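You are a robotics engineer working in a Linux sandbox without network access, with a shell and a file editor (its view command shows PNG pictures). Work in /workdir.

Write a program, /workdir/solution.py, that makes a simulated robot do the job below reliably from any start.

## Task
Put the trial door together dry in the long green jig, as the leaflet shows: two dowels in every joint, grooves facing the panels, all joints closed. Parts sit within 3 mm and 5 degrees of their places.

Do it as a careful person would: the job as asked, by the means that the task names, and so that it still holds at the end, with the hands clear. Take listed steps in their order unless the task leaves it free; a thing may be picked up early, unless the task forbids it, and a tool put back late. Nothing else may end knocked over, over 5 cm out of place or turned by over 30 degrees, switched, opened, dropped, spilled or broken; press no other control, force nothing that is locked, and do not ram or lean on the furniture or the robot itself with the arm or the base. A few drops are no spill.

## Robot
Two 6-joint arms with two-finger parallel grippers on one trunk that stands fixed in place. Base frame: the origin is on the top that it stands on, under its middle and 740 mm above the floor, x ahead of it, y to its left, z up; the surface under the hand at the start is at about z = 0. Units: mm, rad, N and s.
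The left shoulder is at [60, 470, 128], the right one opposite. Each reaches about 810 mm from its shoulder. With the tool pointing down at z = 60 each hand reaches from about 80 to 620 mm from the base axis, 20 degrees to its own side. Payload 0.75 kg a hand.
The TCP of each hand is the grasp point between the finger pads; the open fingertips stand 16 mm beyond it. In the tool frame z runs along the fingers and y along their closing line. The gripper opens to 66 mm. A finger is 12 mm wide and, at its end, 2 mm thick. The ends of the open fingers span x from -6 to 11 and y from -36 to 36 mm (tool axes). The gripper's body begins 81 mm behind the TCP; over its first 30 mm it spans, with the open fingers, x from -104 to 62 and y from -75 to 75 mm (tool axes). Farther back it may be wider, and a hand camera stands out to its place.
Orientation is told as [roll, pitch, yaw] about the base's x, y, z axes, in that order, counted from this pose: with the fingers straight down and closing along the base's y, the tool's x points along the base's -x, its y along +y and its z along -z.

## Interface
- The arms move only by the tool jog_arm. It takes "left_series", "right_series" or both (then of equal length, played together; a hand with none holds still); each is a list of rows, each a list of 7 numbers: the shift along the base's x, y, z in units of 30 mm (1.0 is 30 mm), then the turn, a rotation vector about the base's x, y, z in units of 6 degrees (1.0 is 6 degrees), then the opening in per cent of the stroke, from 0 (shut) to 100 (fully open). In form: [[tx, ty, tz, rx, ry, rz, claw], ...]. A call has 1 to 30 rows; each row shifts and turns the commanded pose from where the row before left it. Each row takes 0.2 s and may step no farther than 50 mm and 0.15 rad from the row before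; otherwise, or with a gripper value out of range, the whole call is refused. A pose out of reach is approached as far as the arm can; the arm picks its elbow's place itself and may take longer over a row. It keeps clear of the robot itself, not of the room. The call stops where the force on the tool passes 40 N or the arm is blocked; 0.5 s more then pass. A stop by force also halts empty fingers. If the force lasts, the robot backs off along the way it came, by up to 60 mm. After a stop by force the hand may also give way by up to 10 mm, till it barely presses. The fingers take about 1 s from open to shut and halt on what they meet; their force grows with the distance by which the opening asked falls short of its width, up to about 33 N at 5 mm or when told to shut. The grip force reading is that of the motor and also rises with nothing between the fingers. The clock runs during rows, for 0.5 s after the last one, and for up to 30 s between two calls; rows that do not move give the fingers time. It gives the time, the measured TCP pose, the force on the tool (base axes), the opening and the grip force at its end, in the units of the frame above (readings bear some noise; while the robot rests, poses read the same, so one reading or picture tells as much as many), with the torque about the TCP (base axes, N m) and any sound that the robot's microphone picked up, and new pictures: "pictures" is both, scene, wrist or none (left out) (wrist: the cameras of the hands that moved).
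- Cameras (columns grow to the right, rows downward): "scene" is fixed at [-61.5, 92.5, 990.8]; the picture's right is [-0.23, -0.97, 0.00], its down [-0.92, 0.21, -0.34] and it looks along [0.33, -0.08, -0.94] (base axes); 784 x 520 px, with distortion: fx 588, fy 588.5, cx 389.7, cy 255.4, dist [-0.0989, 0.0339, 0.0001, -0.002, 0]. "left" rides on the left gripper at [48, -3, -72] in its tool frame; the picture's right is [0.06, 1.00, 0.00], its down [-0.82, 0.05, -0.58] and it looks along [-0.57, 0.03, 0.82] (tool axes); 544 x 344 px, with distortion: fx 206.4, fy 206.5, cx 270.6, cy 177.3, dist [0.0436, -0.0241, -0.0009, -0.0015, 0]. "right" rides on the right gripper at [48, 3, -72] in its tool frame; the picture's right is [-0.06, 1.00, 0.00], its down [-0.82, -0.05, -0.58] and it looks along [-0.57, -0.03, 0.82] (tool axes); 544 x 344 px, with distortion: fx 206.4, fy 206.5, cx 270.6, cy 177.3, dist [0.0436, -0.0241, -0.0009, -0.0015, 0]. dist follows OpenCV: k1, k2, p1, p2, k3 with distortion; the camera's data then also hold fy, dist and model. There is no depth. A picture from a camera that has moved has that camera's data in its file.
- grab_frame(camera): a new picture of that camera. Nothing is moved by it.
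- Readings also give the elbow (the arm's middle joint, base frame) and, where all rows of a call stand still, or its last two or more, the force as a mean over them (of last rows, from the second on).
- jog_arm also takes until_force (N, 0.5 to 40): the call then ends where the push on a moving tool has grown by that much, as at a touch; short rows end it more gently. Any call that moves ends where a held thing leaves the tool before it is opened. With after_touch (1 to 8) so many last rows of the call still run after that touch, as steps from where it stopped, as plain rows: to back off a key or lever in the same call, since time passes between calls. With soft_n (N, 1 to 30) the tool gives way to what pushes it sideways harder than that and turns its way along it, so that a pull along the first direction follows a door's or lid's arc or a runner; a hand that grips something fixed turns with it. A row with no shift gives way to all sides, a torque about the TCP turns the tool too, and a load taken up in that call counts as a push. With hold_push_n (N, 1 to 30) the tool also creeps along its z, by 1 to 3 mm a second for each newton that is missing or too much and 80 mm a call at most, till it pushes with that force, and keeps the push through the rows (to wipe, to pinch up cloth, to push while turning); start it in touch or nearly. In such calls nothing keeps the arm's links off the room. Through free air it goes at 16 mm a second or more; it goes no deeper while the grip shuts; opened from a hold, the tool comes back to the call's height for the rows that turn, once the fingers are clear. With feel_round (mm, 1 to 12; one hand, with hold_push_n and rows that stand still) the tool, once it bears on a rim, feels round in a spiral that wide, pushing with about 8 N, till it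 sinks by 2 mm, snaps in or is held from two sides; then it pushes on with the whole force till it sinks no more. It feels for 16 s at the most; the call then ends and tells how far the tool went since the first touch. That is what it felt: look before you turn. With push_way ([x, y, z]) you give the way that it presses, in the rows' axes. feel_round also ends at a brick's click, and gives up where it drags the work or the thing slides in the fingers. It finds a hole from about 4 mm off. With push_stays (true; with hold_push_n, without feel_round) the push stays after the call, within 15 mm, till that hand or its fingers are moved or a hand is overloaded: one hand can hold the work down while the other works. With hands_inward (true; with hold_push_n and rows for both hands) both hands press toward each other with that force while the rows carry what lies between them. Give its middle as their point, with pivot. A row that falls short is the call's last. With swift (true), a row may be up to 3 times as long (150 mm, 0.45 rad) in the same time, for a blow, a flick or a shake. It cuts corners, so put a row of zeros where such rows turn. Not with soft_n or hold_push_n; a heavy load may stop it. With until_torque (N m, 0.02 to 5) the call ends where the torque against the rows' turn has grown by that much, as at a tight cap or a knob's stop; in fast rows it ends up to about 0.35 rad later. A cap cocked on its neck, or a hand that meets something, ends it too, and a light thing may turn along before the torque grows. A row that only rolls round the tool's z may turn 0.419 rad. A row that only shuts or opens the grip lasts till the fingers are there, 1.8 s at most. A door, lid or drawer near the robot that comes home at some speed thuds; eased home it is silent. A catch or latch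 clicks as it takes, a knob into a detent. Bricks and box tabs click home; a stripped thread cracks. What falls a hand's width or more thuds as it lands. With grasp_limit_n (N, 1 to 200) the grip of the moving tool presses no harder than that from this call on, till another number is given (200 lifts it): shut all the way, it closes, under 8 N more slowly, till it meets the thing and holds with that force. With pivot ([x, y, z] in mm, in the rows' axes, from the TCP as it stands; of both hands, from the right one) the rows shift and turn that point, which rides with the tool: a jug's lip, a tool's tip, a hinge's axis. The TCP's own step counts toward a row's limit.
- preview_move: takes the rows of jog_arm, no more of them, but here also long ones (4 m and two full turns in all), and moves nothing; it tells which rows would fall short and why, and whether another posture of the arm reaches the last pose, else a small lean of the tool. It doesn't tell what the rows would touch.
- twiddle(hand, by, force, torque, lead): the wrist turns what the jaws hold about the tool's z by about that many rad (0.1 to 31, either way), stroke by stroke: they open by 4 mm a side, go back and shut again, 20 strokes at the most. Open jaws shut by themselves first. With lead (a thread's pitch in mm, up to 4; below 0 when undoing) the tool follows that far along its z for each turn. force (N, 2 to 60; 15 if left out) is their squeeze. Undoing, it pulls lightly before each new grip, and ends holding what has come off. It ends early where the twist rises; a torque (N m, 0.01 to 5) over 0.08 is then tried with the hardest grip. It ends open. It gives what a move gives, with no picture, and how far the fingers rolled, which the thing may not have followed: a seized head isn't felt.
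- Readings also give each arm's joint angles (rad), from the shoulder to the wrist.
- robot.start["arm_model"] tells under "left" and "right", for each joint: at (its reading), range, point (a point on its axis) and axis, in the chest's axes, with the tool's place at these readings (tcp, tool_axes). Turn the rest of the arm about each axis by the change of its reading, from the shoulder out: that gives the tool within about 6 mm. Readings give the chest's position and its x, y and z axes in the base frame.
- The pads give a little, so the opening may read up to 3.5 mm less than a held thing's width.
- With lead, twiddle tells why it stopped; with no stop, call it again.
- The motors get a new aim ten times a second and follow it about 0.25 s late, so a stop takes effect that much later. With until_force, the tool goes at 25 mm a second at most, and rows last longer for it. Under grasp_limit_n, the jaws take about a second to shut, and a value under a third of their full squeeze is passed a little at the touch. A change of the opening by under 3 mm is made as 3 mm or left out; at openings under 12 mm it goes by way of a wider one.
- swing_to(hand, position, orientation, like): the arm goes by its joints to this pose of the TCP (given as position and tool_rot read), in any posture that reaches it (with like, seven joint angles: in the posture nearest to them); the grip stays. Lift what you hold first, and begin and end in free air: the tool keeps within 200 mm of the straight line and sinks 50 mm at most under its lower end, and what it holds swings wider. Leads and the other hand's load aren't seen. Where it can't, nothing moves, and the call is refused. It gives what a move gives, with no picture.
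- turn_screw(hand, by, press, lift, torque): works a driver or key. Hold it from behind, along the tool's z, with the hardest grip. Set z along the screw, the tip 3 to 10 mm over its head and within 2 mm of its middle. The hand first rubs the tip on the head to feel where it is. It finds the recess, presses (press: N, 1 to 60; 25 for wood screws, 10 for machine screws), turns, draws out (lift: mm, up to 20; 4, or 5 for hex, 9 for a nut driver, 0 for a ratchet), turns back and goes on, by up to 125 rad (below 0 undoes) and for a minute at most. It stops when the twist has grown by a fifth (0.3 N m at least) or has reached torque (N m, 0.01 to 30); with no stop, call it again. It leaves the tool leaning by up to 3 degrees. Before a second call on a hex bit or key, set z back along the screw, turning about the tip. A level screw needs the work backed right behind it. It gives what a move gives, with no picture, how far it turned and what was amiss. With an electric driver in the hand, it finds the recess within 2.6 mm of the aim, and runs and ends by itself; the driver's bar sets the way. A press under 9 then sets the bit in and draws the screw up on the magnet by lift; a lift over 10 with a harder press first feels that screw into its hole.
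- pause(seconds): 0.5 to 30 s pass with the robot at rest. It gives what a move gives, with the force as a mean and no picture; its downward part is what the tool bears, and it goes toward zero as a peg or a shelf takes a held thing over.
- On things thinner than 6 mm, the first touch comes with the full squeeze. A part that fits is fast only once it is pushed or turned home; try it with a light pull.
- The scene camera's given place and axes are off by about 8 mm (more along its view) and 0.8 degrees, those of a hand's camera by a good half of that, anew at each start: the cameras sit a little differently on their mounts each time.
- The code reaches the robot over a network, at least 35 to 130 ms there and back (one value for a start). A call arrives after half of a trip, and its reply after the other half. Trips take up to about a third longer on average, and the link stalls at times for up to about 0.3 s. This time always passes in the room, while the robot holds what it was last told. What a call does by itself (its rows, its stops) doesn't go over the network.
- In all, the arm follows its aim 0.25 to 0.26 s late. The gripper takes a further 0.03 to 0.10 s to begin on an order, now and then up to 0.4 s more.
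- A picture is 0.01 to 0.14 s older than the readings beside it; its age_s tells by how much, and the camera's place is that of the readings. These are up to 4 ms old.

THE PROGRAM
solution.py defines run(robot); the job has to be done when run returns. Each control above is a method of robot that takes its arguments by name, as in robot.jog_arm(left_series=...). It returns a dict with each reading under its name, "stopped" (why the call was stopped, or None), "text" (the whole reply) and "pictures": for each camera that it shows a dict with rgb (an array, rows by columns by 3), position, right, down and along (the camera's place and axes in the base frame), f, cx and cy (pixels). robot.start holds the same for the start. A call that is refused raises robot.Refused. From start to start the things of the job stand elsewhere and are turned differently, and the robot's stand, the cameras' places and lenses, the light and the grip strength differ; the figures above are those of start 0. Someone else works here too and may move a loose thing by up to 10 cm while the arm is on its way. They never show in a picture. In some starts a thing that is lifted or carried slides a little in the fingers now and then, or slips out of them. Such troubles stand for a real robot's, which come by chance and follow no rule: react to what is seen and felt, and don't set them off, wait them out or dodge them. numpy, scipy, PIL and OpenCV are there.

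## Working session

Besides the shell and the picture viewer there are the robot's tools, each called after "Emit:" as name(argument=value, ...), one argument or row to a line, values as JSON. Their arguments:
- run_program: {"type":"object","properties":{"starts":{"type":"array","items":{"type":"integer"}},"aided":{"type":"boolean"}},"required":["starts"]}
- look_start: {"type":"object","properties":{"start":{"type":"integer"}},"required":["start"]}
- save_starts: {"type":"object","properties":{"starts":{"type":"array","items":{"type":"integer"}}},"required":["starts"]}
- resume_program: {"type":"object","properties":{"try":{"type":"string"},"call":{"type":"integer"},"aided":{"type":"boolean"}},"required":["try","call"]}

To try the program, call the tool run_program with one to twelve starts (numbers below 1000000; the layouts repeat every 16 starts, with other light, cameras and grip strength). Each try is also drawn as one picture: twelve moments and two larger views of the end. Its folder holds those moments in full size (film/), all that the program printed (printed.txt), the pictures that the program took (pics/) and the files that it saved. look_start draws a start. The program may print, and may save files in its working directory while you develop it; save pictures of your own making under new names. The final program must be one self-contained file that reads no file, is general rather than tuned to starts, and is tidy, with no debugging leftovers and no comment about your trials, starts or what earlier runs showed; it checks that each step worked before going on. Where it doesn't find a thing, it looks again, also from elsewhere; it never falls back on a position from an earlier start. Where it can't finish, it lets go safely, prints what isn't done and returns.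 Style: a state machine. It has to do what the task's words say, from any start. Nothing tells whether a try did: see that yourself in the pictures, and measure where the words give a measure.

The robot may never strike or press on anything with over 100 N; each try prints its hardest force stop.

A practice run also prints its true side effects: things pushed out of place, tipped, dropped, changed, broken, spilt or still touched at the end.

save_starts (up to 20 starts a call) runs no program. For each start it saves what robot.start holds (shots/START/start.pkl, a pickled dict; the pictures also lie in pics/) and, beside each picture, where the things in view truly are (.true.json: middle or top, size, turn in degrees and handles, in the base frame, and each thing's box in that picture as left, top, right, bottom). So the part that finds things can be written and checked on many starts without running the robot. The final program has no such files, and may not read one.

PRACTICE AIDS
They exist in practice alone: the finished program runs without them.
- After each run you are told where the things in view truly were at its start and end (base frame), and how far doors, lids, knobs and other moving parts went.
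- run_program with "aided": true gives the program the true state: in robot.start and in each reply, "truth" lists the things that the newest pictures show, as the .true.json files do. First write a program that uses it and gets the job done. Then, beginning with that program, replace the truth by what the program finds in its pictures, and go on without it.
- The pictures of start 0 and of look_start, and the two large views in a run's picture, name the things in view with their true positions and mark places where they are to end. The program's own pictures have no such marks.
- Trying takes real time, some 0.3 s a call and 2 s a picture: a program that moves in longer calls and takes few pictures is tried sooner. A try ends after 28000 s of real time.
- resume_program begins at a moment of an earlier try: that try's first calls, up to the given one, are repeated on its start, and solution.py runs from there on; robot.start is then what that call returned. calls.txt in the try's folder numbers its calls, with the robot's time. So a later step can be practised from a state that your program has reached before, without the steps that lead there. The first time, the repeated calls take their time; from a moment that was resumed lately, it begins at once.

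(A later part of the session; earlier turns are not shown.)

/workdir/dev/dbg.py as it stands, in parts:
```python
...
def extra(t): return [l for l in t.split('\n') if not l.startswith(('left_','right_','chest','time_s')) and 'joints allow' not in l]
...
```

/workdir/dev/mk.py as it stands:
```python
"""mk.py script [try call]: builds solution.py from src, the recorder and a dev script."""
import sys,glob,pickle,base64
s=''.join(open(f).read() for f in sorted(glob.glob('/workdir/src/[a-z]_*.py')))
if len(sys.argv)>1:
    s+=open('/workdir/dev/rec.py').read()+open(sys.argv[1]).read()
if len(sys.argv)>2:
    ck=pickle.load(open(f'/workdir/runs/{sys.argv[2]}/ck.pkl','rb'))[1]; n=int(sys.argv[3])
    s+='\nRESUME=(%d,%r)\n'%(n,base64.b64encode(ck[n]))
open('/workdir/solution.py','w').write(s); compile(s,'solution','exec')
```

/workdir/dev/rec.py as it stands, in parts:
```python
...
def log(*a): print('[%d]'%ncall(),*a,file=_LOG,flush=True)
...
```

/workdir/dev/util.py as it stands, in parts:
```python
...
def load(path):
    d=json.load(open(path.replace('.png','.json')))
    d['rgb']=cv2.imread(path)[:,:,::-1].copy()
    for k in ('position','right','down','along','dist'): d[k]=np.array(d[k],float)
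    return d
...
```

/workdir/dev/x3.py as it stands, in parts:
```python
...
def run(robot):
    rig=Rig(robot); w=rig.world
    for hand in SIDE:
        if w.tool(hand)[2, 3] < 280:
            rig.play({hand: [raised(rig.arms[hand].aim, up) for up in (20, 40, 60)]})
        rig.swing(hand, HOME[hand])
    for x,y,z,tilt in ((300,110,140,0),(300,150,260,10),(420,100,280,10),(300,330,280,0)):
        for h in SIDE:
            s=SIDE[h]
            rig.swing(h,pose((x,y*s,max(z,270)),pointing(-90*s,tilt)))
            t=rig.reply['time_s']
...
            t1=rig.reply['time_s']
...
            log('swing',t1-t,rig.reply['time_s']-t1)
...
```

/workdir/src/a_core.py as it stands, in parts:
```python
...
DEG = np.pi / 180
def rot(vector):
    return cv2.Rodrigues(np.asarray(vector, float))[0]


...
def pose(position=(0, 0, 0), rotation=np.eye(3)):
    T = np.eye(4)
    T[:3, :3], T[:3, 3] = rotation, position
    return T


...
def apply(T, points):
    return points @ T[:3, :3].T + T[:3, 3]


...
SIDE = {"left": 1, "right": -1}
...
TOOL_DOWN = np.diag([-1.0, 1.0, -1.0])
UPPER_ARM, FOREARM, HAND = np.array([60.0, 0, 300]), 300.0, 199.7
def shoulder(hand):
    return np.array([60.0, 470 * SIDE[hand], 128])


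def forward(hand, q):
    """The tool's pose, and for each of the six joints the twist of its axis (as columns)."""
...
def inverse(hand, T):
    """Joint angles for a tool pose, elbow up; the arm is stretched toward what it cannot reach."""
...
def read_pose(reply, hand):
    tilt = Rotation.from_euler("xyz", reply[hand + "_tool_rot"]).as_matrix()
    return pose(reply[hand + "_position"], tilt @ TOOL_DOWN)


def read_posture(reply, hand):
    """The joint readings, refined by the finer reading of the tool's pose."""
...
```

```bash
cd /workdir && head -12 runs/024_start2/log.txt; cat runs/024_start2/calls.txt | cut -c1-200
```

```text
[7] swing 1.3000000000000007 0.9000000000000004
[8] Traceback (most recent call last):
  File "solution.py", line 1482, in run
    try: main(Recorder(robot))
         ~~~~^^^^^^^^^^^^^^^^^
  File "solution.py", line 1498, in run
    rig.swing(h,pose((x,y*s,z),pointing(-90*s,tilt)))
    ~~~~~~~~~^^^^^^^^^^^^^^^^^^^^^^^^^^^^^^^^^^^^^^^^
  File "solution.py", line 937, in swing
    self.take(self.robot.swing_to(hand=hand, position=aim[:3, 3].tolist(), orientation=angles.tolist(),
              ~~~~~~~~~~~~~~~~~~~^^^^^^^^^^^^^^^^^^^^^^^^^^^^^^^^^^^^^^^^^^^^^^^^^^^^^^^^^^^^^^^^^^^^^^
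                                  like=like.tolist()))
1 1.2 s jog_arm
2 3.0 s swing_to
3 4.1 s jog_arm
4 6.7 s swing_to
5 8.6 s swing_to
6 9.9 s swing_to
7 10.8 s swing_to
8 13.0 s swing_to
```

```bash
cd /workdir && sed -i 's/((300,110,140,0),(300,150,260,10),(420,100,280,10),(300,330,280,0))/((380,150,140,0),(300,150,260,10),(470,150,280,10),(300,330,280,0))/' dev/x3.py && python3 dev/mk.py dev/x3.py
```

```text
(no output)
```

Emit:
run_program(
  starts=[2,3],
)

```text
start 2: the program ran to its end; ended at 155 s after 112 calls; force stops 0; side effects: none; picture: runs/025_start2/film.png
truly, at the start (base frame, mm): 
truly, at the end (base frame, mm):

start 3: the program ran to its end; ended at 146 s after 112 calls; force stops 0; side effects: none; picture: runs/025_start3/film.png
truly, at the start (base frame, mm): 
truly, at the end (base frame, mm):
```

```bash
cd /workdir; sed 's/  */ /g' runs/025_start2/log.txt | head -72
```

```text
[7] swing 1.4000000000000004 0.8999999999999986
[10] swing 1.4000000000000004 0.9000000000000004
[10] pose 150 140 0 [ 45. 19.54 80.23 0. 80.22 -45. ]
[11] [-1.15 -2. 1.55 -1.15 -1.23 -1.15] [-0.14 -2.3 -0.05 -0.18 -0.1 -0.21] [-0.2 -2.58 0.11 -0.06 -0.14 -0.39]
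[12] [-1.25 -2.1 1.65 -1.25 -1.33 -1.25] [ 0.04 -2.41 -0.01 -0.28 -0.12 -0.04] [-0.13 -2.69 0.22 -0.16 -0.24 -0.33]
[13] [-1.35 -2.2 1.75 -1.35 -1.43 -1.35] [-0.03 -2.46 0.08 -0.02 -0.23 -0.21] [-0.04 -2.73 0.25 -0.26 -0.32 -0.24]
[14] [-1.45 -2.3 1.85 -1.45 -1.53 -1.45] [-0.12 -2.56 0.19 -0.12 -0.33 -0.3 ] [-0.11 -2.81 0.41 -0.08 -0.5 -0.16]
[15] [-1.55 -2.4 1.95 -1.55 -1.63 -1.55] [-0.09 -2.66 0.28 -0.22 -0.43 -0.37] [-0.19 -2.85 0.45 -0.08 -0.51 0.05]
[16] [-1.65 -2.5 2.05 -1.65 -1.73 -1.65] [-0.2 -2.37 0.09 0.01 -0.12 -0.1 ] [-0.13 -2.58 0.13 0.03 -0.05 -0.05]
[17] [-0.35 0.5 -0.05 -0.35 -0.28 -0.35] [ 0.19 -0.38 -0.63 0. 0.12 0.02] [ 0.15 -0.18 -0.73 0.24 0.08 0.16]
[18] [-0.25 0.6 -0.15 -0.25 -0.18 -0.25] [ 0.24 -0.33 -0.63 0.09 0.16 0.08] [ 0.05 -0.19 -0.73 0.27 0.13 0.07]
[19] [-0.15 0.7 -0.25 -0.15 -0.08 -0.15] [ 0.12 -0.34 -0.58 0.19 0.21 -0.03] [-0.02 -0.17 -0.82 0.43 0.22 0. ]
[20] [-0.05 0.8 -0.35 -0.05 0.02 -0.05] [ 0.21 -0.32 -0.72 0.04 0.27 0.1 ] [ 0.09 -0.5 -0.41 0.11 -0.17 0.08]
[21] [ 0.05 0.9 -0.45 0.05 0.12 0.05] [ 0.25 -0.31 -0.68 0.11 0.21 0.25] [ 0.18 -0.37 -0.54 0.14 -0.01 0.18]
[22] [ 0.15 1. -0.55 0.15 0.22 0.15] [ 0.08 -0.21 -0.77 0.2 0.31 0.08] [ 0.13 -0.27 -0.68 0.24 0.11 0.23]
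[23] [-0.45 -1.3 0.85 -0.45 -0.53 -0.45] [-0.08 -2.52 0.44 -0.07 -0.41 -0.15] [-0.15 -2.57 0.25 -0.01 -0.22 -0.23]
[24] [ 0.15 1. -0.55 0.15 0.22 0.15] [ 0.03 -0.19 -0.95 0.28 0.38 0.06] [ 0.13 -0.3 -0.77 0.11 0.22 0.13]
[25] [-0.45 -1.3 0.85 -0.45 -0.53 -0.45] [-0.15 -2.5 0.22 0.01 -0.28 -0.21] [-0.06 -2.56 0.37 -0.01 -0.33 -0.14]
[26] [ 0.15 1. -0.55 0.15 0.22 0.15] [ 0.09 -0.22 -0.9 0.17 0.23 0.1 ] [ 0.02 -0.28 -1.04 0.33 0.38 -0.04]
[27] [-0.45 -1.3 0.85 -0.45 -0.53 -0.45] [-0.07 -2.52 0.14 0.02 -0.03 -0.09] [-0.04 -2.58 0.76 -0.38 -0.52 -0.05]
[28] [ 0.15 1. -0.55 0.15 0.22 0.15] [ 0.17 -0.22 -0.76 0.15 0.25 0.35] [ 0.14 -0.26 -0.85 0.14 0.21 0.03]
[29] [0. 0. 0. 0. 0. 0.] [ 0.02 -1.22 -0.17 0.17 -0.16 0.17] [ 0.02 -1.27 -0.19 -0.01 -0.12 -0.08]
[34] swing 0.9000000000000057 0.8999999999999986
[37] swing 0.8999999999999986 0.9000000000000057
[37] pose 150 260 10 [ 49.93 2.79 81.09 6.42 88.44 -39.81]
[38] [-1.15 -2. 1.55 -1.15 -1.23 -1.15] [-0.18 -2.14 0.36 -0.09 -0.56 0.04] [-0.17 -2.26 0.36 0.02 -0.49 -0.26]
[39] [-1.25 -2.1 1.65 -1.25 -1.33 -1.25] [-0.04 -2.19 0.32 -0.22 -0.6 0.2 ] [-0.07 -2.34 0.36 -0.08 -0.51 -0.29]
[40] [-1.35 -2.2 1.75 -1.35 -1.43 -1.35] [-0.15 -1.98 0.1 -0.15 -0.21 -0.14] [-0.04 -2.29 0.33 -0.1 -0.4 -0.22]
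[41] [-1.45 -2.3 1.85 -1.45 -1.53 -1.45] [-0.05 -2.04 0.18 0.12 -0.27 -0.19] [ 0.01 -2.34 0.29 -0.14 -0.39 -0.17]
[42] [-1.55 -2.4 1.95 -1.55 -1.63 -1.55] [-0.12 -2.16 0.3 0.04 -0.4 -0.15] [-0.05 -2.23 0.1 -0.24 -0.16 -0.21]
[43] [-1.65 -2.5 2.05 -1.65 -1.73 -1.65] [-0.01 -1.95 0.08 -0.06 -0.1 -0.05] [ 0.04 -2.33 0.16 -0.36 -0.25 -0.11]
[44] [-0.35 0.5 -0.05 -0.35 -0.28 -0.35] [ 0.3 -0.17 -0.82 0.02 0.14 0.25] [ 0.02 -0.13 -0.79 0.39 0.12 0.04]
[45] [-0.25 0.6 -0.15 -0.25 -0.18 -0.25] [ 0.25 -0.08 -0.92 0.11 0.25 0.41] [ 0.02 -0.03 -0.89 0.5 0.22 0.04]
[46] [-0.15 0.7 -0.25 -0.15 -0.08 -0.15] [ 0.25 -0.26 -0.77 0.11 0.16 0.41] [ 0.04 -0.23 -0.65 0.31 0.07 -0.04]
[47] [-0.05 0.8 -0.35 -0.05 0.02 -0.05] [ 0.23 -0.16 -0.9 0.2 0.26 0.3 ] [ 0.07 -0.13 -0.75 0.41 0.17 -0.02]
[48] [ 0.05 0.9 -0.45 0.05 0.12 0.05] [ 0.15 -0.21 -0.7 0.17 0.08 0.2 ] [ 0.13 -0.21 -0.72 0.22 0.07 0.06]
[49] [ 0.15 1. -0.55 0.15 0.22 0.15] [ 0.25 -0.11 -0.8 0.27 0.18 0.3 ] [ 0.13 -0.12 -0.7 0.33 0.07 0.05]
[50] [-0.45 -1.3 0.85 -0.45 -0.53 -0.45] [-0.12 -1.97 0.11 -0.22 -0.12 -0.06] [-0.17 -2.38 0.22 -0.06 -0.11 -0.21]
[51] [ 0.15 1. -0.55 0.15 0.22 0.15] [ 0.16 0.1 -1.08 0.27 0.41 0.21] [ 0.1 -0.16 -0.9 0.27 0.28 0.04]
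[52] [-0.45 -1.3 0.85 -0.45 -0.53 -0.45] [-0.12 -2.11 0.29 0.14 -0.39 -0.09] [-0.09 -2.31 0.23 -0.13 -0.24 -0.02]
[53] [ 0.15 1. -0.55 0.15 0.22 0.15] [ 0.2 -0.17 -0.8 0.19 0.18 0.15] [ 0.21 -0.06 -0.87 0.06 0.2 0.16]
[54] [-0.45 -1.3 0.85 -0.45 -0.53 -0.45] [-0.11 -2.36 0.58 0.05 -0.49 -0.17] [-0.12 -2.45 0.7 0.03 -0.69 0.01]
[55] [ 0.15 1. -0.55 0.15 0.22 0.15] [ 0.13 -0.17 -0.8 0.05 0.07 0.18] [ 0.21 -0.12 -0.89 0.22 0.3 0.37]
[56] [0. 0. 0. 0. 0. 0.] [ 0.03 -1.15 -0.21 0.15 -0.24 0.06] [ 0.02 -1.17 -0.25 0.12 -0.18 0.17]
[61] swing 0.7999999999999972 0.8999999999999915
[64] swing 0.8999999999999915 0.9000000000000057
[64] pose 150 280 10 [ 34.83 43.77 11.31 9.36 118.84 -50.21]
[65] [-1.15 -2. 1.55 -1.15 -1.23 -1.15] [-0.07 -2.19 -0.96 -0.26 0.28 -0.18] [-0.23 -3.52 1.56 0.05 -1.02 -0.34]
[66] [-1.25 -2.1 1.65 -1.25 -1.33 -1.25] [-0.14 -1.26 -0.33 0.07 -0.12 -0.13] [-0.1 -3.51 1.39 -0.05 -0.98 -0.21]
[67] [-1.35 -2.2 1.75 -1.35 -1.43 -1.35] [-0.16 -1.57 0.18 -0.05 -0.42 -0.19] [-0.11 -3.72 1.78 -0.11 -1.19 -0.22]
[68] [-1.45 -2.3 1.85 -1.45 -1.53 -1.45] [-0.15 -1.28 -2.79 -0.09 1.17 0.07] [-0.06 -3.88 1.98 -0.26 -1.32 -0.2 ]
[69] [-1.55 -2.4 1.95 -1.55 -1.63 -1.55] [-0.03 -1.15 -1.83 -0.21 0.71 0.14] [-0.16 -2.8 0.79 -0.08 -0.66 -0.03]
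[70] [-1.65 -2.5 2.05 -1.65 -1.73 -1.65] [-0.07 -0.89 -3.68 0.26 1.72 0.32] [ 0.03 -1.09 -0.72 0.1 -0. 0.02]
[71] [-0.35 0.5 -0.05 -0.35 -0.28 -0.35] [ 0.03 1.37 -4.41 0.48 1.97 0.52] [ 0.09 1.81 -5.62 0.4 2.78 0.41]
[72] [-0.25 0.6 -0.15 -0.25 -0.18 -0.25] [ 0.14 1.45 -5.92 0.37 2.87 0.49] [ 0.17 1.85 -5.15 0.17 2.41 0.51]
[73] [-0.15 0.7 -0.25 -0.15 -0.08 -0.15] [ 0.08 1.7 -7.22 0.54 3.53 0.6 ] [ 0.14 1.97 -5.93 0.27 2.91 0.67]
[74] [-0.05 0.8 -0.35 -0.05 0.02 -0.05] [-0.05 1.64 -6.47 0.63 3.04 0.6 ] [ 0.13 2.04 -6.09 0.38 2.93 0.58]
[75] [ 0.05 0.9 -0.45 0.05 0.12 0.05] [ 0.06 1.21 -3.92 0.17 1.68 0.3 ] [ 0.07 2.07 -5.62 0.5 2.79 0.51]
[76] [ 0.15 1. -0.55 0.15 0.22 0.15] [ 0.13 0.99 -5.84 0.28 2.81 0.32] [ 0.03 2.17 -5.73 0.59 2.88 0.41]
[77] [-0.45 -1.3 0.85 -0.45 -0.53 -0.45] [-0.15 -1.01 -1.44 0.02 0.36 -0.02] [-0.21 -0. -1.81 0.11 0.67 0.03]
[78] [ 0.15 1. -0.55 0.15 0.22 0.15] [ 0.13 1.3 -6.53 0.39 3.09 0.59] [-0.02 0.83 -3.04 0.62 1.35 0.36]
[79] [-0.45 -1.3 0.85 -0.45 -0.53 -0.45] [-0.16 -0.27 -4.85 0.09 2.21 -0.04] [-0.18 -1.6 -2.16 -0.02 1.01 0.21]
[80] [ 0.15 1. -0.55 0.15 0.22 0.15] [ 0.1 2.15 -6.63 0.29 3.15 0.46] [ 0.17 1.05 -4.4 0.27 2.07 0.54]
[81] [-0.45 -1.3 0.85 -0.45 -0.53 -0.45] [-0.04 -0.91 0.05 -0.23 -0.43 -0.09] [ 0.02 -1.02 -3.45 -0.02 1.05 0.15]
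[82] [ 0.15 1. -0.55 0.15 0.22 0.15] [-0.01 1.62 -4.67 0.61 2.11 0.42] [ 0.07 1.87 -8.97 0.48 4.55 0.67]
[83] [0. 0. 0. 0. 0. 0.] [-0.15 -0.18 -1.97 0.47 0.64 0.12] [-0.09 0.67 -3.91 0.31 1.81 0.36]
[88] swing 0.7999999999999972 0.9000000000000057
[91] swing 0.9000000000000057 0.7999999999999972
[91] pose 330 280 0 [ 30.26 -14.79 95.9 0. 98.88 -59.74]
[92] [-1.15 -2. 1.55 -1.15 -1.23 -1.15] [-0.03 -1.48 0.13 -0.27 -0.24 0.11] [-0.09 -1.63 0.11 -0.06 -0.12 -0.03]
[93] [-1.25 -2.1 1.65 -1.25 -1.33 -1.25] [-0.11 -1.6 0.19 -0.13 -0.21 0.05] [-0.03 -1.7 0.21 -0.16 -0.24 0.03]
[94] [-1.35 -2.2 1.75 -1.35 -1.43 -1.35] [-0.21 -1.7 0.29 -0.23 -0.31 -0.05] [-0.12 -1.75 0.19 -0.12 -0.24 -0.05]
```

```bash
cd /workdir && cat > /tmp/h.py <<'EOF'
exec(open('/workdir/dev/dbg.py').read())
def eul(T): return Rotation.from_matrix(T[:3,:3]@TOOL_DOWN).as_euler('xyz')
def mk(p,e): return pose(p,Rotation.from_euler('xyz',e).as_matrix()@TOOL_DOWN)
def q(x,s): return np.round(np.array(x)/s)*s if s else np.array(x)
def series(name,sp=0,sr=0,keep=False,rowq=0,rowr=0):
    R=pickle.load(open(f'/workdir/runs/{name}/rec.pkl','rb')); aim={}; out=[]
    for i,(n,k,r) in enumerate(R):
        if n=='swing_to': aim[k['hand']]=mk(k['position'],k['orientation'])
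        if n=='jog_arm' and i>10:
            for h in SIDE:
                for row in k[h+'_series']:
                    aim[h]=pose(aim[h][:3,3]+q(row[:3],rowq)*30,rot(q(row[3:6],rowr)*6*DEG)@aim[h][:3,:3])
                T=mk(q(aim[h][:3,3],sp),q(eul(aim[h]),sr))
                if keep: aim[h]=T
                out.append((i,SIDE[h],*(inverse(h,T)-read_posture(r,h))/DEG))
    return np.array(out)
def score(**k):
    s=[]
    for name in ('025_start2','025_start3'):
        o=series(name,**k)
        for a in (11,38,92):
            for b in (a,a+6):
                for sd in (1,-1):
                    m=(o[:,0]>=b)&(o[:,0]<b+6)&(o[:,1]==sd); s.append(o[m,2:].std(0))
    return np.sqrt(np.mean(np.square(s),0))
np.set_printoptions(precision=3)
print('none',score())
for sp in (0,.1,.5,1):
    for sr in (0,.001,.1*DEG,.005,.01):
        for keep in (0,1): print(sp,round(sr,4),keep,score(sp=sp,sr=sr,keep=keep))
for rq in (.001,.01,.02,.05): print('row',rq,score(rowq=rq,rowr=rq))
R=pickle.load(open(f'/workdir/runs/025_start2/rec.pkl','rb'))
for i in range(64,84):
    r=R[i][2]; print(i,[ (round(norm(apply(forward(h,read_posture(r,h))[0],-HAND*Z)-shoulder(h)),2)) for h in SIDE], extra(r['text']))
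EOF
python3 /tmp/h.py
```

```text
none [0.072 0.09  0.108 0.103 0.12  0.094]
0 0 0 [0.072 0.09  0.108 0.103 0.12  0.094]
0 0 1 [0.072 0.09  0.108 0.103 0.12  0.094]
0 0.001 0 [0.071 0.09  0.108 0.104 0.12  0.095]
0 0.001 1 [0.074 0.088 0.109 0.11  0.122 0.095]
0 0.0017 0 [0.072 0.093 0.112 0.106 0.125 0.096]
0 0.0017 1 [0.092 0.09  0.108 0.133 0.123 0.107]
0 0.005 0 [0.086 0.103 0.124 0.127 0.143 0.106]
0 0.005 1 [0.136 0.126 0.16  0.22  0.207 0.144]
0 0.01 0 [0.122 0.127 0.156 0.187 0.189 0.171]
0 0.01 1 [0.13  0.134 0.19  0.209 0.251 0.142]
0.1 0 0 [0.072 0.091 0.11  0.103 0.12  0.094]
0.1 0 1 [0.071 0.09  0.107 0.103 0.119 0.094]
0.1 0.001 0 [0.072 0.091 0.109 0.104 0.119 0.095]
0.1 0.001 1 [0.073 0.088 0.109 0.11  0.122 0.095]
0.1 0.0017 0 [0.073 0.094 0.114 0.106 0.125 0.096]
0.1 0.0017 1 [0.09  0.09  0.11  0.133 0.124 0.106]
0.1 0.005 0 [0.086 0.104 0.125 0.127 0.142 0.106]
0.1 0.005 1 [0.134 0.127 0.167 0.22  0.214 0.142]
0.1 0.01 0 [0.123 0.127 0.157 0.187 0.19  0.171]
0.1 0.01 1 [0.13  0.132 0.187 0.209 0.249 0.142]
0.5 0 0 [0.076 0.091 0.118 0.102 0.126 0.094]
0.5 0 1 [0.088 0.132 0.147 0.103 0.12  0.104]
0.5 0.001 0 [0.077 0.09  0.117 0.104 0.125 0.097]
0.5 0.001 1 [0.087 0.125 0.143 0.11  0.127 0.109]
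0.5 0.0017 0 [0.075 0.093 0.122 0.106 0.132 0.096]
0.5 0.0017 1 [0.116 0.13  0.151 0.133 0.135 0.128]
0.5 0.005 0 [0.093 0.102 0.127 0.127 0.143 0.108]
0.5 0.005 1 [0.16  0.15  0.201 0.22  0.237 0.164]
0.5 0.01 0 [0.125 0.127 0.166 0.187 0.2   0.171]
0.5 0.01 1 [0.154 0.098 0.137 0.209 0.24  0.163]
1 0 0 [0.081 0.106 0.143 0.103 0.134 0.104]
1 0 1 [0.096 0.117 0.119 0.102 0.123 0.119]
1 0.001 0 [0.081 0.106 0.143 0.104 0.134 0.106]
1 0.001 1 [0.096 0.11  0.113 0.108 0.12  0.112]
1 0.0017 0 [0.083 0.109 0.148 0.106 0.14  0.108]
1 0.0017 1 [0.109 0.118 0.119 0.13  0.12  0.121]
1 0.005 0 [0.097 0.121 0.162 0.128 0.161 0.12 ]
1 0.005 1 [0.145 0.137 0.161 0.215 0.2   0.152]
1 0.01 0 [0.135 0.15  0.192 0.187 0.197 0.181]
1 0.01 1 [0.18  0.148 0.171 0.213 0.225 0.191]
row 0.001 [0.071 0.09  0.109 0.103 0.121 0.093]
row 0.01 [0.076 0.098 0.122 0.111 0.12  0.1  ]
row 0.02 [0.082 0.11  0.138 0.113 0.13  0.098]
row 0.05 [0.22  0.299 0.402 0.227 0.213 0.207]
64 [np.float64(605.9), np.float64(605.88)] []
65 [np.float64(605.8), np.float64(605.94)] []
66 [np.float64(605.85), np.float64(605.94)] []
67 [np.float64(605.88), np.float64(605.94)] []
68 [np.float64(605.44), np.float64(605.94)] []
69 [np.float64(605.61), np.float64(605.91)] []
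70 [np.float64(605.18), np.float64(605.76)] []
71 [np.float64(605.5), np.float64(605.23)] []
72 [np.float64(605.17), np.float64(605.36)] []
73 [np.float64(604.82), np.float64(605.2)] []
74 [np.float64(605.08), np.float64(605.18)] []
75 [np.float64(605.66), np.float64(605.33)] []
76 [np.float64(605.29), np.float64(605.32)] []
77 [np.float64(605.82), np.float64(605.78)] []
78 [np.float64(605.12), np.float64(605.8)] []
79 [np.float64(605.19), np.float64(605.73)] []
80 [np.float64(605.09), np.float64(605.6)] []
81 [np.float64(605.93), np.float64(605.51)] []
82 [np.float64(605.55), np.float64(604.31)] []
83 [np.float64(605.85), np.float64(605.59)] []
```

```bash
cd /workdir
cat > /tmp/h2.py <<'EOF'
exec(open('/workdir/dev/dbg.py').read())
def mk(p,e): return pose(p,Rotation.from_euler('xyz',e).as_matrix()@TOOL_DOWN)
R=pickle.load(open(f'/workdir/runs/025_start3/rec.pkl','rb'))
for i,(n,k,r) in enumerate(R):
    if n=='swing_to' and not 58<i<86: h=k['hand']; print(i,h,np.round(k['position']),(inverse(h,mk(k['position'],k['orientation']))-read_posture(r,h))/DEG,extra(r['text']))
EOF
python3 /tmp/h2.py; python3 - <<'EOF'
import re,numpy as np
np.set_printoptions(precision=2,suppress=True,linewidth=200)
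for s in (2,3):
    L={}
    for l in open(f'/workdir/runs/025_start{s}/log.txt'):
        v=re.findall(r'\[([^\]]*)\]',l)
        if len(v)==4: L[int(v[0])]=np.array([x.split() for x in v[2:]],float)
    for a in (11,38,92):
        for h in (0,1):
            print(s,a,h,np.mean([L[a+k][h] for k in (0,1,2,3,4,5,12,14,16)],0),np.mean([L[a+k][h] for k in (6,7,8,9,10,11,13,15,17)],0))
EOF
```

```text
2 left [350. 460. 300.] [-0.05 -1.54  0.07  0.01 -0.01 -0.36] []
4 right [ 340. -540.  300.] [-0.11 -1.63  0.21  0.08 -0.17 -0.27] []
5 left [380. 150. 270.] [ 0.14 -0.37 -0.54  0.   -0.07 -0.03] []
6 left [380. 150. 140.] [ 0.01 -2.69  0.57  0.08 -0.67 -0.07] []
7 left [380. 150. 140.] [ 0.03 -2.61  0.34  0.03 -0.44  0.  ] []
8 right [ 380. -150.  270.] [ 0.17 -0.07 -1.04 -0.12  0.4   0.33] []
9 right [ 380. -150.  140.] [ 0.12 -1.8   0.2  -0.11 -0.26  0.32] []
10 right [ 380. -150.  140.] [ 0.11 -1.8  -0.   -0.08 -0.16  0.3 ] []
30 left [380. 150. 270.] [ 0.04 -0.19 -0.94  0.03  0.42  0.13] []
31 right [ 380. -150.  270.] [ 0.02 -0.15 -1.01 -0.01  0.44 -0.29] []
32 left [300. 150. 270.] [ 0.21 -2.29  0.45  0.22 -0.49  0.03] []
33 left [300. 150. 260.] [ 0.12 -2.25  0.36  0.18 -0.49 -0.2 ] []
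34 left [300. 150. 260.] [ 0.12 -2.19  0.25  0.18 -0.42 -0.2 ] []
35 right [ 300. -150.  270.] [ 0.08 -2.39  0.52  0.29 -0.57  0.18] []
36 right [ 300. -150.  260.] [ 0.07 -2.19  0.16  0.22 -0.4  -0.  ] []
37 right [ 300. -150.  260.] [ 0.05 -2.13  0.05  0.29 -0.28 -0.02] []
57 left [300. 150. 270.] [-0.07 -1.   -0.66  0.19  0.12 -0.09] []
58 right [ 300. -150.  270.] [ 0.02 -1.14 -0.8  -0.    0.22  0.12] []
86 left [300. 330. 280.] [ 0.01 -1.67  0.31 -0.15 -0.28 -0.11] []
87 left [300. 330. 280.] [ 0.02 -1.58  0.12 -0.13 -0.14 -0.1 ] []
88 left [300. 330. 280.] [ 0.02 -1.58  0.12 -0.13 -0.14 -0.1 ] []
89 right [ 300. -330.  280.] [-0.02 -1.77  0.21 -0.11 -0.25 -0.15] []
90 right [ 300. -330.  280.] [-0.01 -1.74  0.16 -0.11 -0.23 -0.14] []
91 right [ 300. -330.  280.] [-0.01 -1.74  0.16 -0.11 -0.23 -0.14] []
111 left [300. 330. 280.] [-0.04 -1.19  0.05  0.   -0.01 -0.15] []
112 right [ 300. -330.  280.] [ 0.01 -0.56 -0.39 -0.01 -0.12 -0.09] []
2 11 0 [-0.09 -2.48  0.15 -0.09 -0.23 -0.19] [ 0.15 -0.28 -0.74  0.14  0.24  0.11]
2 11 1 [-0.12 -2.66  0.33 -0.11 -0.31 -0.17] [ 0.1  -0.28 -0.73  0.22  0.13  0.09]
2 38 0 [-0.1  -2.1   0.26 -0.04 -0.35 -0.07] [ 0.21 -0.14 -0.84  0.15  0.19  0.27]
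2 38 1 [-0.07 -2.33  0.31 -0.12 -0.36 -0.16] [ 0.1  -0.13 -0.8   0.3   0.17  0.08]
2 92 0 [-0.08 -1.53  0.15 -0.18 -0.24 -0.02] [ 0.15  0.1  -0.87  0.05  0.22  0.11]
2 92 1 [-0.06 -1.73  0.19 -0.16 -0.27 -0.03] [ 0.11  0.14 -0.86  0.16  0.33  0.05]
3 11 0 [-0.1  -2.4   0.18 -0.15 -0.34 -0.12] [ 0.11 -0.42 -0.59  0.19  0.17  0.16]
3 11 1 [-0.08 -2.64  0.28 -0.19 -0.26 -0.16] [ 0.1  -0.36 -0.63  0.21  0.16  0.17]
3 38 0 [-0.16 -2.33  0.46 -0.1  -0.51 -0.18] [ 0.11 -0.25 -0.73  0.3   0.15  0.05]
3 38 1 [-0.14 -2.34  0.4  -0.03 -0.5  -0.13] [ 0.13 -0.04 -0.91  0.28  0.24  0.12]
3 92 0 [-0.1  -1.59  0.26 -0.19 -0.35 -0.08] [-0.1  -0.06 -0.67  0.19  0.1  -0.2 ]
3 92 1 [-0.05 -1.74  0.28 -0.21 -0.46 -0.02] [ 0.13  0.18 -0.9   0.12  0.34  0.04]
```

```bash
cd /workdir && grep -n 'CHECKPOINT choose' runs/019_start6/log.txt | cut -c1-100; dev/lr 019_start6 480 800 130 | grep -v 'look\|nudge\|grasp off\|grip \|watch' | head -120
```

```text
34:[31] CHECKPOINT choose None t=52
99:[74] CHECKPOINT choose bottom rail t=125
163:[117] CHECKPOINT choose dowel under the left stile t=187
239:[175] CHECKPOINT choose dowel under the left stile t=286
325:[238] CHECKPOINT choose dowel under the muntin t=395
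390:[285] CHECKPOINT choose dowel under the muntin t=478
463:[336] CHECKPOINT choose dowel under the right stile t=566
529:[384] CHECKPOINT choose dowel under the right stile t=649
603:[440] CHECKPOINT choose right stile t=774
695:[496] CHECKPOINT choose right panel t=855
783:[561] CHECKPOINT choose muntin t=970
886:[624] CHECKPOINT choose left panel t=1063
991:[701] CHECKPOINT choose left stile t=1193
1056:[747] CHECKPOINT choose dowel in the left stile t=1263
1129:[800] CHECKPOINT choose dowel in the left stile t=1336
1190:[841] CHECKPOINT choose dowel in the muntin t=1405
1270:[895] CHECKPOINT choose dowel in the muntin t=1485
1335:[942] CHECKPOINT choose dowel in the right stile t=1550
1414:[997] CHECKPOINT choose dowel in the right stile t=1620
1552:[1138] CHECKPOINT choose top rail t=1855
[481] align [-0.98 -0.38 0.3 -0.36 0.42 0.19]
[481] ## lower right panel t=834
[482] lower 0.0 [ 0.7 0.48 6.95 -0.64 0.32 0.16] [-4.2 -7.1 -1.4]
[483] lower 0.0 [ 0.45 0.11 4.09 -0.94 0.47 -0.03] [-2.1 -3. 1.4]
[484] lower 0.0 [ 1.37 1.53 3.93 -0.71 0.37 -0.24] [-1.3 -1.4 4.3]
[485] lower 4.0 [ 0.47 -1.11 1.07 -1.33 0.66 -0.45] [-5.2 -8.1 5. ]
[486] lower 4.0 [ 1.48 -0.43 1.08 -1.1 0.65 -0.01] [ 0. -0.6 10.2]
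[487] lower 8.0 [ 1.38 -0.89 0.83 -1.28 0.72 -0.05] [ 1.5 -2.2 15.2]
[489] lowered [-0.18 -1.79 1.38 -0.99 0.79 -0.08]
[489] ## release right panel t=849
[491] opened [-1.32 -1.29 1.5 -0.87 1.03 -0.05] [-0.97 -1.52 -0.65]
[494] released right panel [-0.09 -1.13 1.67 -0.28 0.52 -0.11]
[494] ## check right panel t=855
[496] RESULT right panel [-0.12 -1.35 1.71 -0.54 0.51 -0.16]
[496] ## choose right panel t=855
[496] ## reach muntin t=855
[501] ## grasp muntin t=874
[504] width 11.2 26.8
[505] lifted [-0.53 0.23 34.21 0.08 0.14 -0.17] [ 0.7 0.2 -5.9]
[507] held [-0.61 0.32 0.31 -0.24 0.23 0.03]
[507] ## carry muntin t=882
[513] held [-0.39 0.4 0.35 -0.23 0.15 -0.06]
[513] ## align muntin t=907
[517] align [-0.03 0.79 -1.65 -0.23 0.12 -0.06]
[517] ## slide muntin t=910
[518] slid [-1.49 -2.11 0.97 -2.97 0.26 0.13] [-7. 13. -8.5]
[520] slid [ 0.01 -0.94 0.94 -2.64 1.42 -0.02]
[523] swung [ 0.81 -0.45 0.8 -1.39 0.44 0.17] [ 1.97 3.14 0.82 -1.39 0.44 0.17] [-4.1 10.3 -4.7]
[530] align [ 0.81 0.01 1.48 -0.52 0.12 -0.21]
[530] ## lower muntin t=926
[531] lower 0.0 [-2.06 0.17 23.88 -0.18 0.41 0.29] [-5.1 13.2 -4.5]
[532] lower 0.0 [-1.15 -0.63 21.79 -0.04 0.39 -0.64] [-2.1 8.1 3.3]
[533] lower 0.0 [-0.73 -0.88 19.61 0.08 0.42 -0.12] [-2.4 6.8 3.5]
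[534] lower 0.0 [-0.97 -0.76 19.24 0.2 0.53 0.59] [-6. 13.7 1.4]
[535] lower 4.0 [-0.92 -3.03 10.61 0.6 0.83 -0.12] [ 4.3 -7.5 16. ]
[536] lower 4.0 [-1.5 1.06 5.87 1.76 0.92 0.71] [-5.2 10.5 2.8]
[537] lower 4.0 [-1.43 3.15 3.26 0.42 0.23 -0.17] [-1.5 5.5 -5.2]
[538] lower 4.0 [-0.06 -5.04 0.62 -0.46 0.1 0.28] [ 1.9 -5.5 13.5]
[539] lower 4.0 [ 0.38 1.99 -1.06 0.7 0.23 0.11] [ 1.9 -4.4 12.4]
[541] lowered [ 0.33 0.24 0.38 -0.04 0.53 -0.13]
[541] ## release muntin t=951
[543] opened [ 0.26 0.53 -1.62 0.17 0.65 -0.13] [0.08 0. 3.15]
[546] released muntin [ 0.35 -0.07 -0.01 0.07 1.54 -0.02]
[546] ## press muntin t=955
[552] press left 0 [ 5.35 -0.18 0.35] [5.28 0.41 0.92]
[553] press 4.0 [-1.23 1.1 0.8 ] [ 8.1 -13.6 9.2]
[554] press 9.0 [1.65 0.81 0.35] [-0.7 2.4 17.6]
[555] press 14.0 [1.95 0.59 0.36] [ 2.8 -3.7 22.5]
[556] press 19.0 [-0.01 0.71 0.23] [-3.6 9.3 14.8]
[557] press 24.0 [-1.92 0.74 -0.05] [-8.2 14. 15.9]
[558] eased [-1.57 0.48 0.16] [-0.5 2.6 10.9]
[559] ## check muntin t=970
[561] RESULT muntin [-0.15 0.04 0.59 0.26 -0.03 -0.01]
[561] ## choose muntin t=970
[561] ## reach left panel t=970
[564] ## grasp left panel t=985
[567] width 4.3 27.7
[568] lifted [-1.16 0.58 33.13 -0.02 0.65 0.51] [ 0.4 0.6 -4.8]
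[570] held [-1.06 1.12 0.73 0.31 0.23 0.14]
[570] ## carry left panel t=993
[576] held [ 1.09 1.78 0.62 0.43 -0.35 -0.21]
[576] ## align left panel t=1015
[583] align [-2.4 0.72 3.11 -0.75 0.65 0.02]
[586] align [-1.18 -0.99 -0.1 -0.52 0.48 0.13]
[586] ## slide left panel t=1022
[587] slid [ 1.78 -3.74 2.39 -3.47 -0.34 -0.11] [ 6.2 12.4 3.8]
[589] slid [-1.15 2.91 1.11 -1.81 -0.35 0.51]
[592] swung [-0.96 1.16 -0.15 0.5 0.02 0.41] [-0.91 -0.23 -0.16 0.5 0.02 0.41] [ 6.2 13.2 3.9]
[599] align [ 0.06 1.52 -1. -0.4 -0.12 -0.12]
[606] align [-0.82 1.07 1. 0.02 -0.06 -0.06]
[610] align [-0.22 0.35 1.41 0.09 -0.11 -0.47]
[610] ## lower left panel t=1047
[611] lower 0.0 [-0.88 -0.7 7.8 -0.3 -0.14 -0.19] [-0.9 -1.2 -0.5]
[612] lower 0.0 [-1.25 -0.86 1.79 -0.67 0.2 -0.13] [ -5.7 -10.4 -3.7]
[613] lower 0.0 [ 0.28 1.3 2. -0.37 -0. -0.28] [2.3 1.4 4.7]
[614] lower 4.0 [-2.15 1.89 1.66 -0.36 0.1 0.35] [-1.3 -2.5 7. ]
[615] lower 8.0 [-2.88 0.67 1.34 -0.62 0.28 0.06] [-0.4 1.7 12.9]
[617] lowered [-1.76 2.3 0.85 -0.14 -0. -0.09]
[617] ## release left panel t=1058
[619] opened [-0.33 0.87 0.62 -0.4 -0.27 -0.15] [-2.57 -5.47 -2.8 ]
[622] released left panel [-0.11 1.68 0.88 -0.24 -0.27 -0.05]
[622] ## check left panel t=1063
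[624] RESULT left panel [-0.12 1.78 0.88 -0.23 -0.26 -0.07]
[624] ## choose left panel t=1063
[624] ## reach left stile t=1063
[630] ## grasp left stile t=1091
[633] width 11.2 27.1
[634] lifted [ 0.25 0.62 38.6 -0.08 0.18 -0.13] [ 0.7 -1.1 -6.7]
[636] held [-0.79 -0.28 0.47 0. 0.25 -0.05]
[636] ## carry left stile t=1098
[642] held [ 3.22 -4. 0.79 -1.2 -1.14 -0.03]
[642] ## align left stile t=1121
[649] align [-3.54 1.64 0.44 0.89 1.44 0.98]
[654] align [-1.22 3.3 -1.06 0.23 0.47 -0.25]
[657] align [-1.11 0.86 0.77 0.07 0.24 -0.31]
[657] ## slide left stile t=1132
[658] slid [-2.49 5.47 1.37 3.54 0.18 0.12] [ 4.1 -8.1 5.3]
[660] slid [-4.27 -0.25 0.28 1.62 0.52 -0.09]
[663] swung [-4.18 0.31 -1.56 -0.55 1. -0.27] [-1.57 1.76 -1.5 -0.55 1. -0.27] [ 3.7 -6.2 4.9]
[670] align [ 0.22 0.51 -0.87 -0.08 0.08 -0.49]
[670] ## lower left stile t=1147
[671] lower 0.0 [-0.46 0.04 19.66 0.27 0.42 0.4 ] [-5.5 3.6 1. ]
[672] lower 0.0 [ 0.04 -0.09 19.41 0.26 0.39 0.69] [-6.5 5. 6. ]
[673] lower 4.0 [ 1.7 -1.27 18.98 0.3 0.25 1.5 ] [-5.5 3.9 9.8]
[674] lower 8.0 [-4.15 -0.74 17.82 0.93 0.86 0.28] [-4.4 2.6 14.3]
[676] lowered [-5.33 0.6 19.27 1.36 1.35 0.26]
[676] ## release left stile t=1158
[678] opened [-2.53 3.8 14.48 2.23 1.46 0.49] [-1.27 0.08 3.95]
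[681] released left stile [-0.96 -0.09 19.25 0. 0. 0. ]
[681] ## press left stile t=1162
[687] press left 0 [-0.97 -0.05 19.25] [-0.32 1.14 21.22]
[688] press 4.0 [ 0.37 1.42 14.26] [ 1.4 -2.4 -1.1]
[689] press 4.0 [1.22 1.21 9.47] [ 4.2 -4.7 1.3]
[690] press 4.0 [-0.23 1.42 5.28] [ 2.4 -1. -1.7]
[691] press 4.0 [1.26 1.63 0.52] [ 2.9 -2.5 -0.7]
[692] press 4.0 [ 0.76 1.24 -0.02] [ 4.7 -5.7 4.8]
[693] press 9.0 [ 0.08 0.14 -2.23] [ 4. -4.7 4.6]
[694] press 9.0 [ 0.19 1.52 -1.37] [-0.4 0.7 -2.3]
[695] press 14.0 [ 0.05 -0.38 -1.32] [-0.5 0.7 -1.4]
[696] press 19.0 [ 0.97 0.06 -1.3 ] [-1.6 1.8 -1.1]
```

```bash
cd /workdir && cat > /tmp/h3.py <<'EOF'
exec(open('/workdir/dev/dbg.py').read())
D=pickle.load(open('/tmp/sid.pkl','rb'))
for n,cs in D.items():
    d=np.array([c['later']-c['q1'] for c in cs if c['later'] is not None]); print(n,len(d),np.sqrt((d**2).mean(0)),np.percentile(np.abs(d),90,axis=0))
R=pickle.load(open(f'/workdir/runs/019_start6/rec.pkl','rb'))
r0=R[0][2]; M={h:apply(inv(read_pose(r0,h)),np.array(r0['pictures'][h]['position'])) for h in SIDE}
E=[]
for i,(n,k,r) in enumerate(R):
    if 'time_s' in r: last=r
    if n=='grab_frame' and k['camera'] in SIDE:
        h=k['camera']; E.append(np.array(r['pictures'][h]['position'])-apply(read_pose(last,h),M[h]))
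E=np.array(E); print(E.std(0),np.percentile(np.abs(E),[50,90,99],axis=0)); print(r.keys() if n=='grab_frame' else [x[2].keys() for x in R if x[0]=='grab_frame'][0])
print(R[500][2]['text'])
EOF
python3 /tmp/h3.py
```

```text
019_start1 78 [0.03 0.04 0.04 0.08 0.05 0.07] [0.03 0.05 0.07 0.08 0.08 0.06]
019_start2 39 [0.03 0.04 0.05 0.05 0.02 0.03] [0.04 0.04 0.05 0.06 0.04 0.06]
019_start3 13 [0.03 0.03 0.05 0.03 0.04 0.04] [0.03 0.06 0.07 0.06 0.05 0.08]
019_start5 31 [0.03 0.03 0.03 0.03 0.04 0.03] [0.02 0.05 0.03 0.06 0.07 0.03]
019_start6 78 [0.03 0.06 0.07 0.05 0.08 0.04] [0.05 0.05 0.06 0.1  0.08 0.06]
[0.17 0.17 0.21] [[0.12 0.13 0.16]
 [0.28 0.33 0.37]
 [0.42 0.54 0.55]]
dict_keys(['stopped', 'text', 'taken', 'pictures'])
time_s: 873.9
left_position: [342.2, 389.0, 226.8]
left_tool_rot: [-0.027, -0.026, 1.616]
left_ft_force: [6.4, -3.3, 1.3]
left_ft_torque: [0.0, -0.2, 0.0]
left_grip_width: 28.1
left_gripper_force: 0.0
left_joint angles: [0.302, -0.227, 0.0, 1.822, -0.033, 1.531, 1.918]
left_elbow: [51.1, 472.9, 434.0]
right_position: [347.8, -542.1, 300.6]
right_tool_rot: [-0.038, 0.007, 1.057]
right_ft_force: [7.3, -0.5, 3.3]
right_ft_torque: [-0.09, -0.18, -0.03]
right_grip_width: 19.5
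right_gripper_force: 0.1
right_joint angles: [-0.234, -0.206, 0.0, 1.553, -0.019, 1.759, -1.295]
right_elbow: [57.0, -469.0, 434.0]
left joints allow a turn about the tool's z of: [4.887, -1.047]
chest position: [0.2, -0.1, 127.8]
chest axes: [[1.0, 0.0, 0.0], [0.0, 1.0, 0.0], [0.0, 0.0, 1.0]]
```

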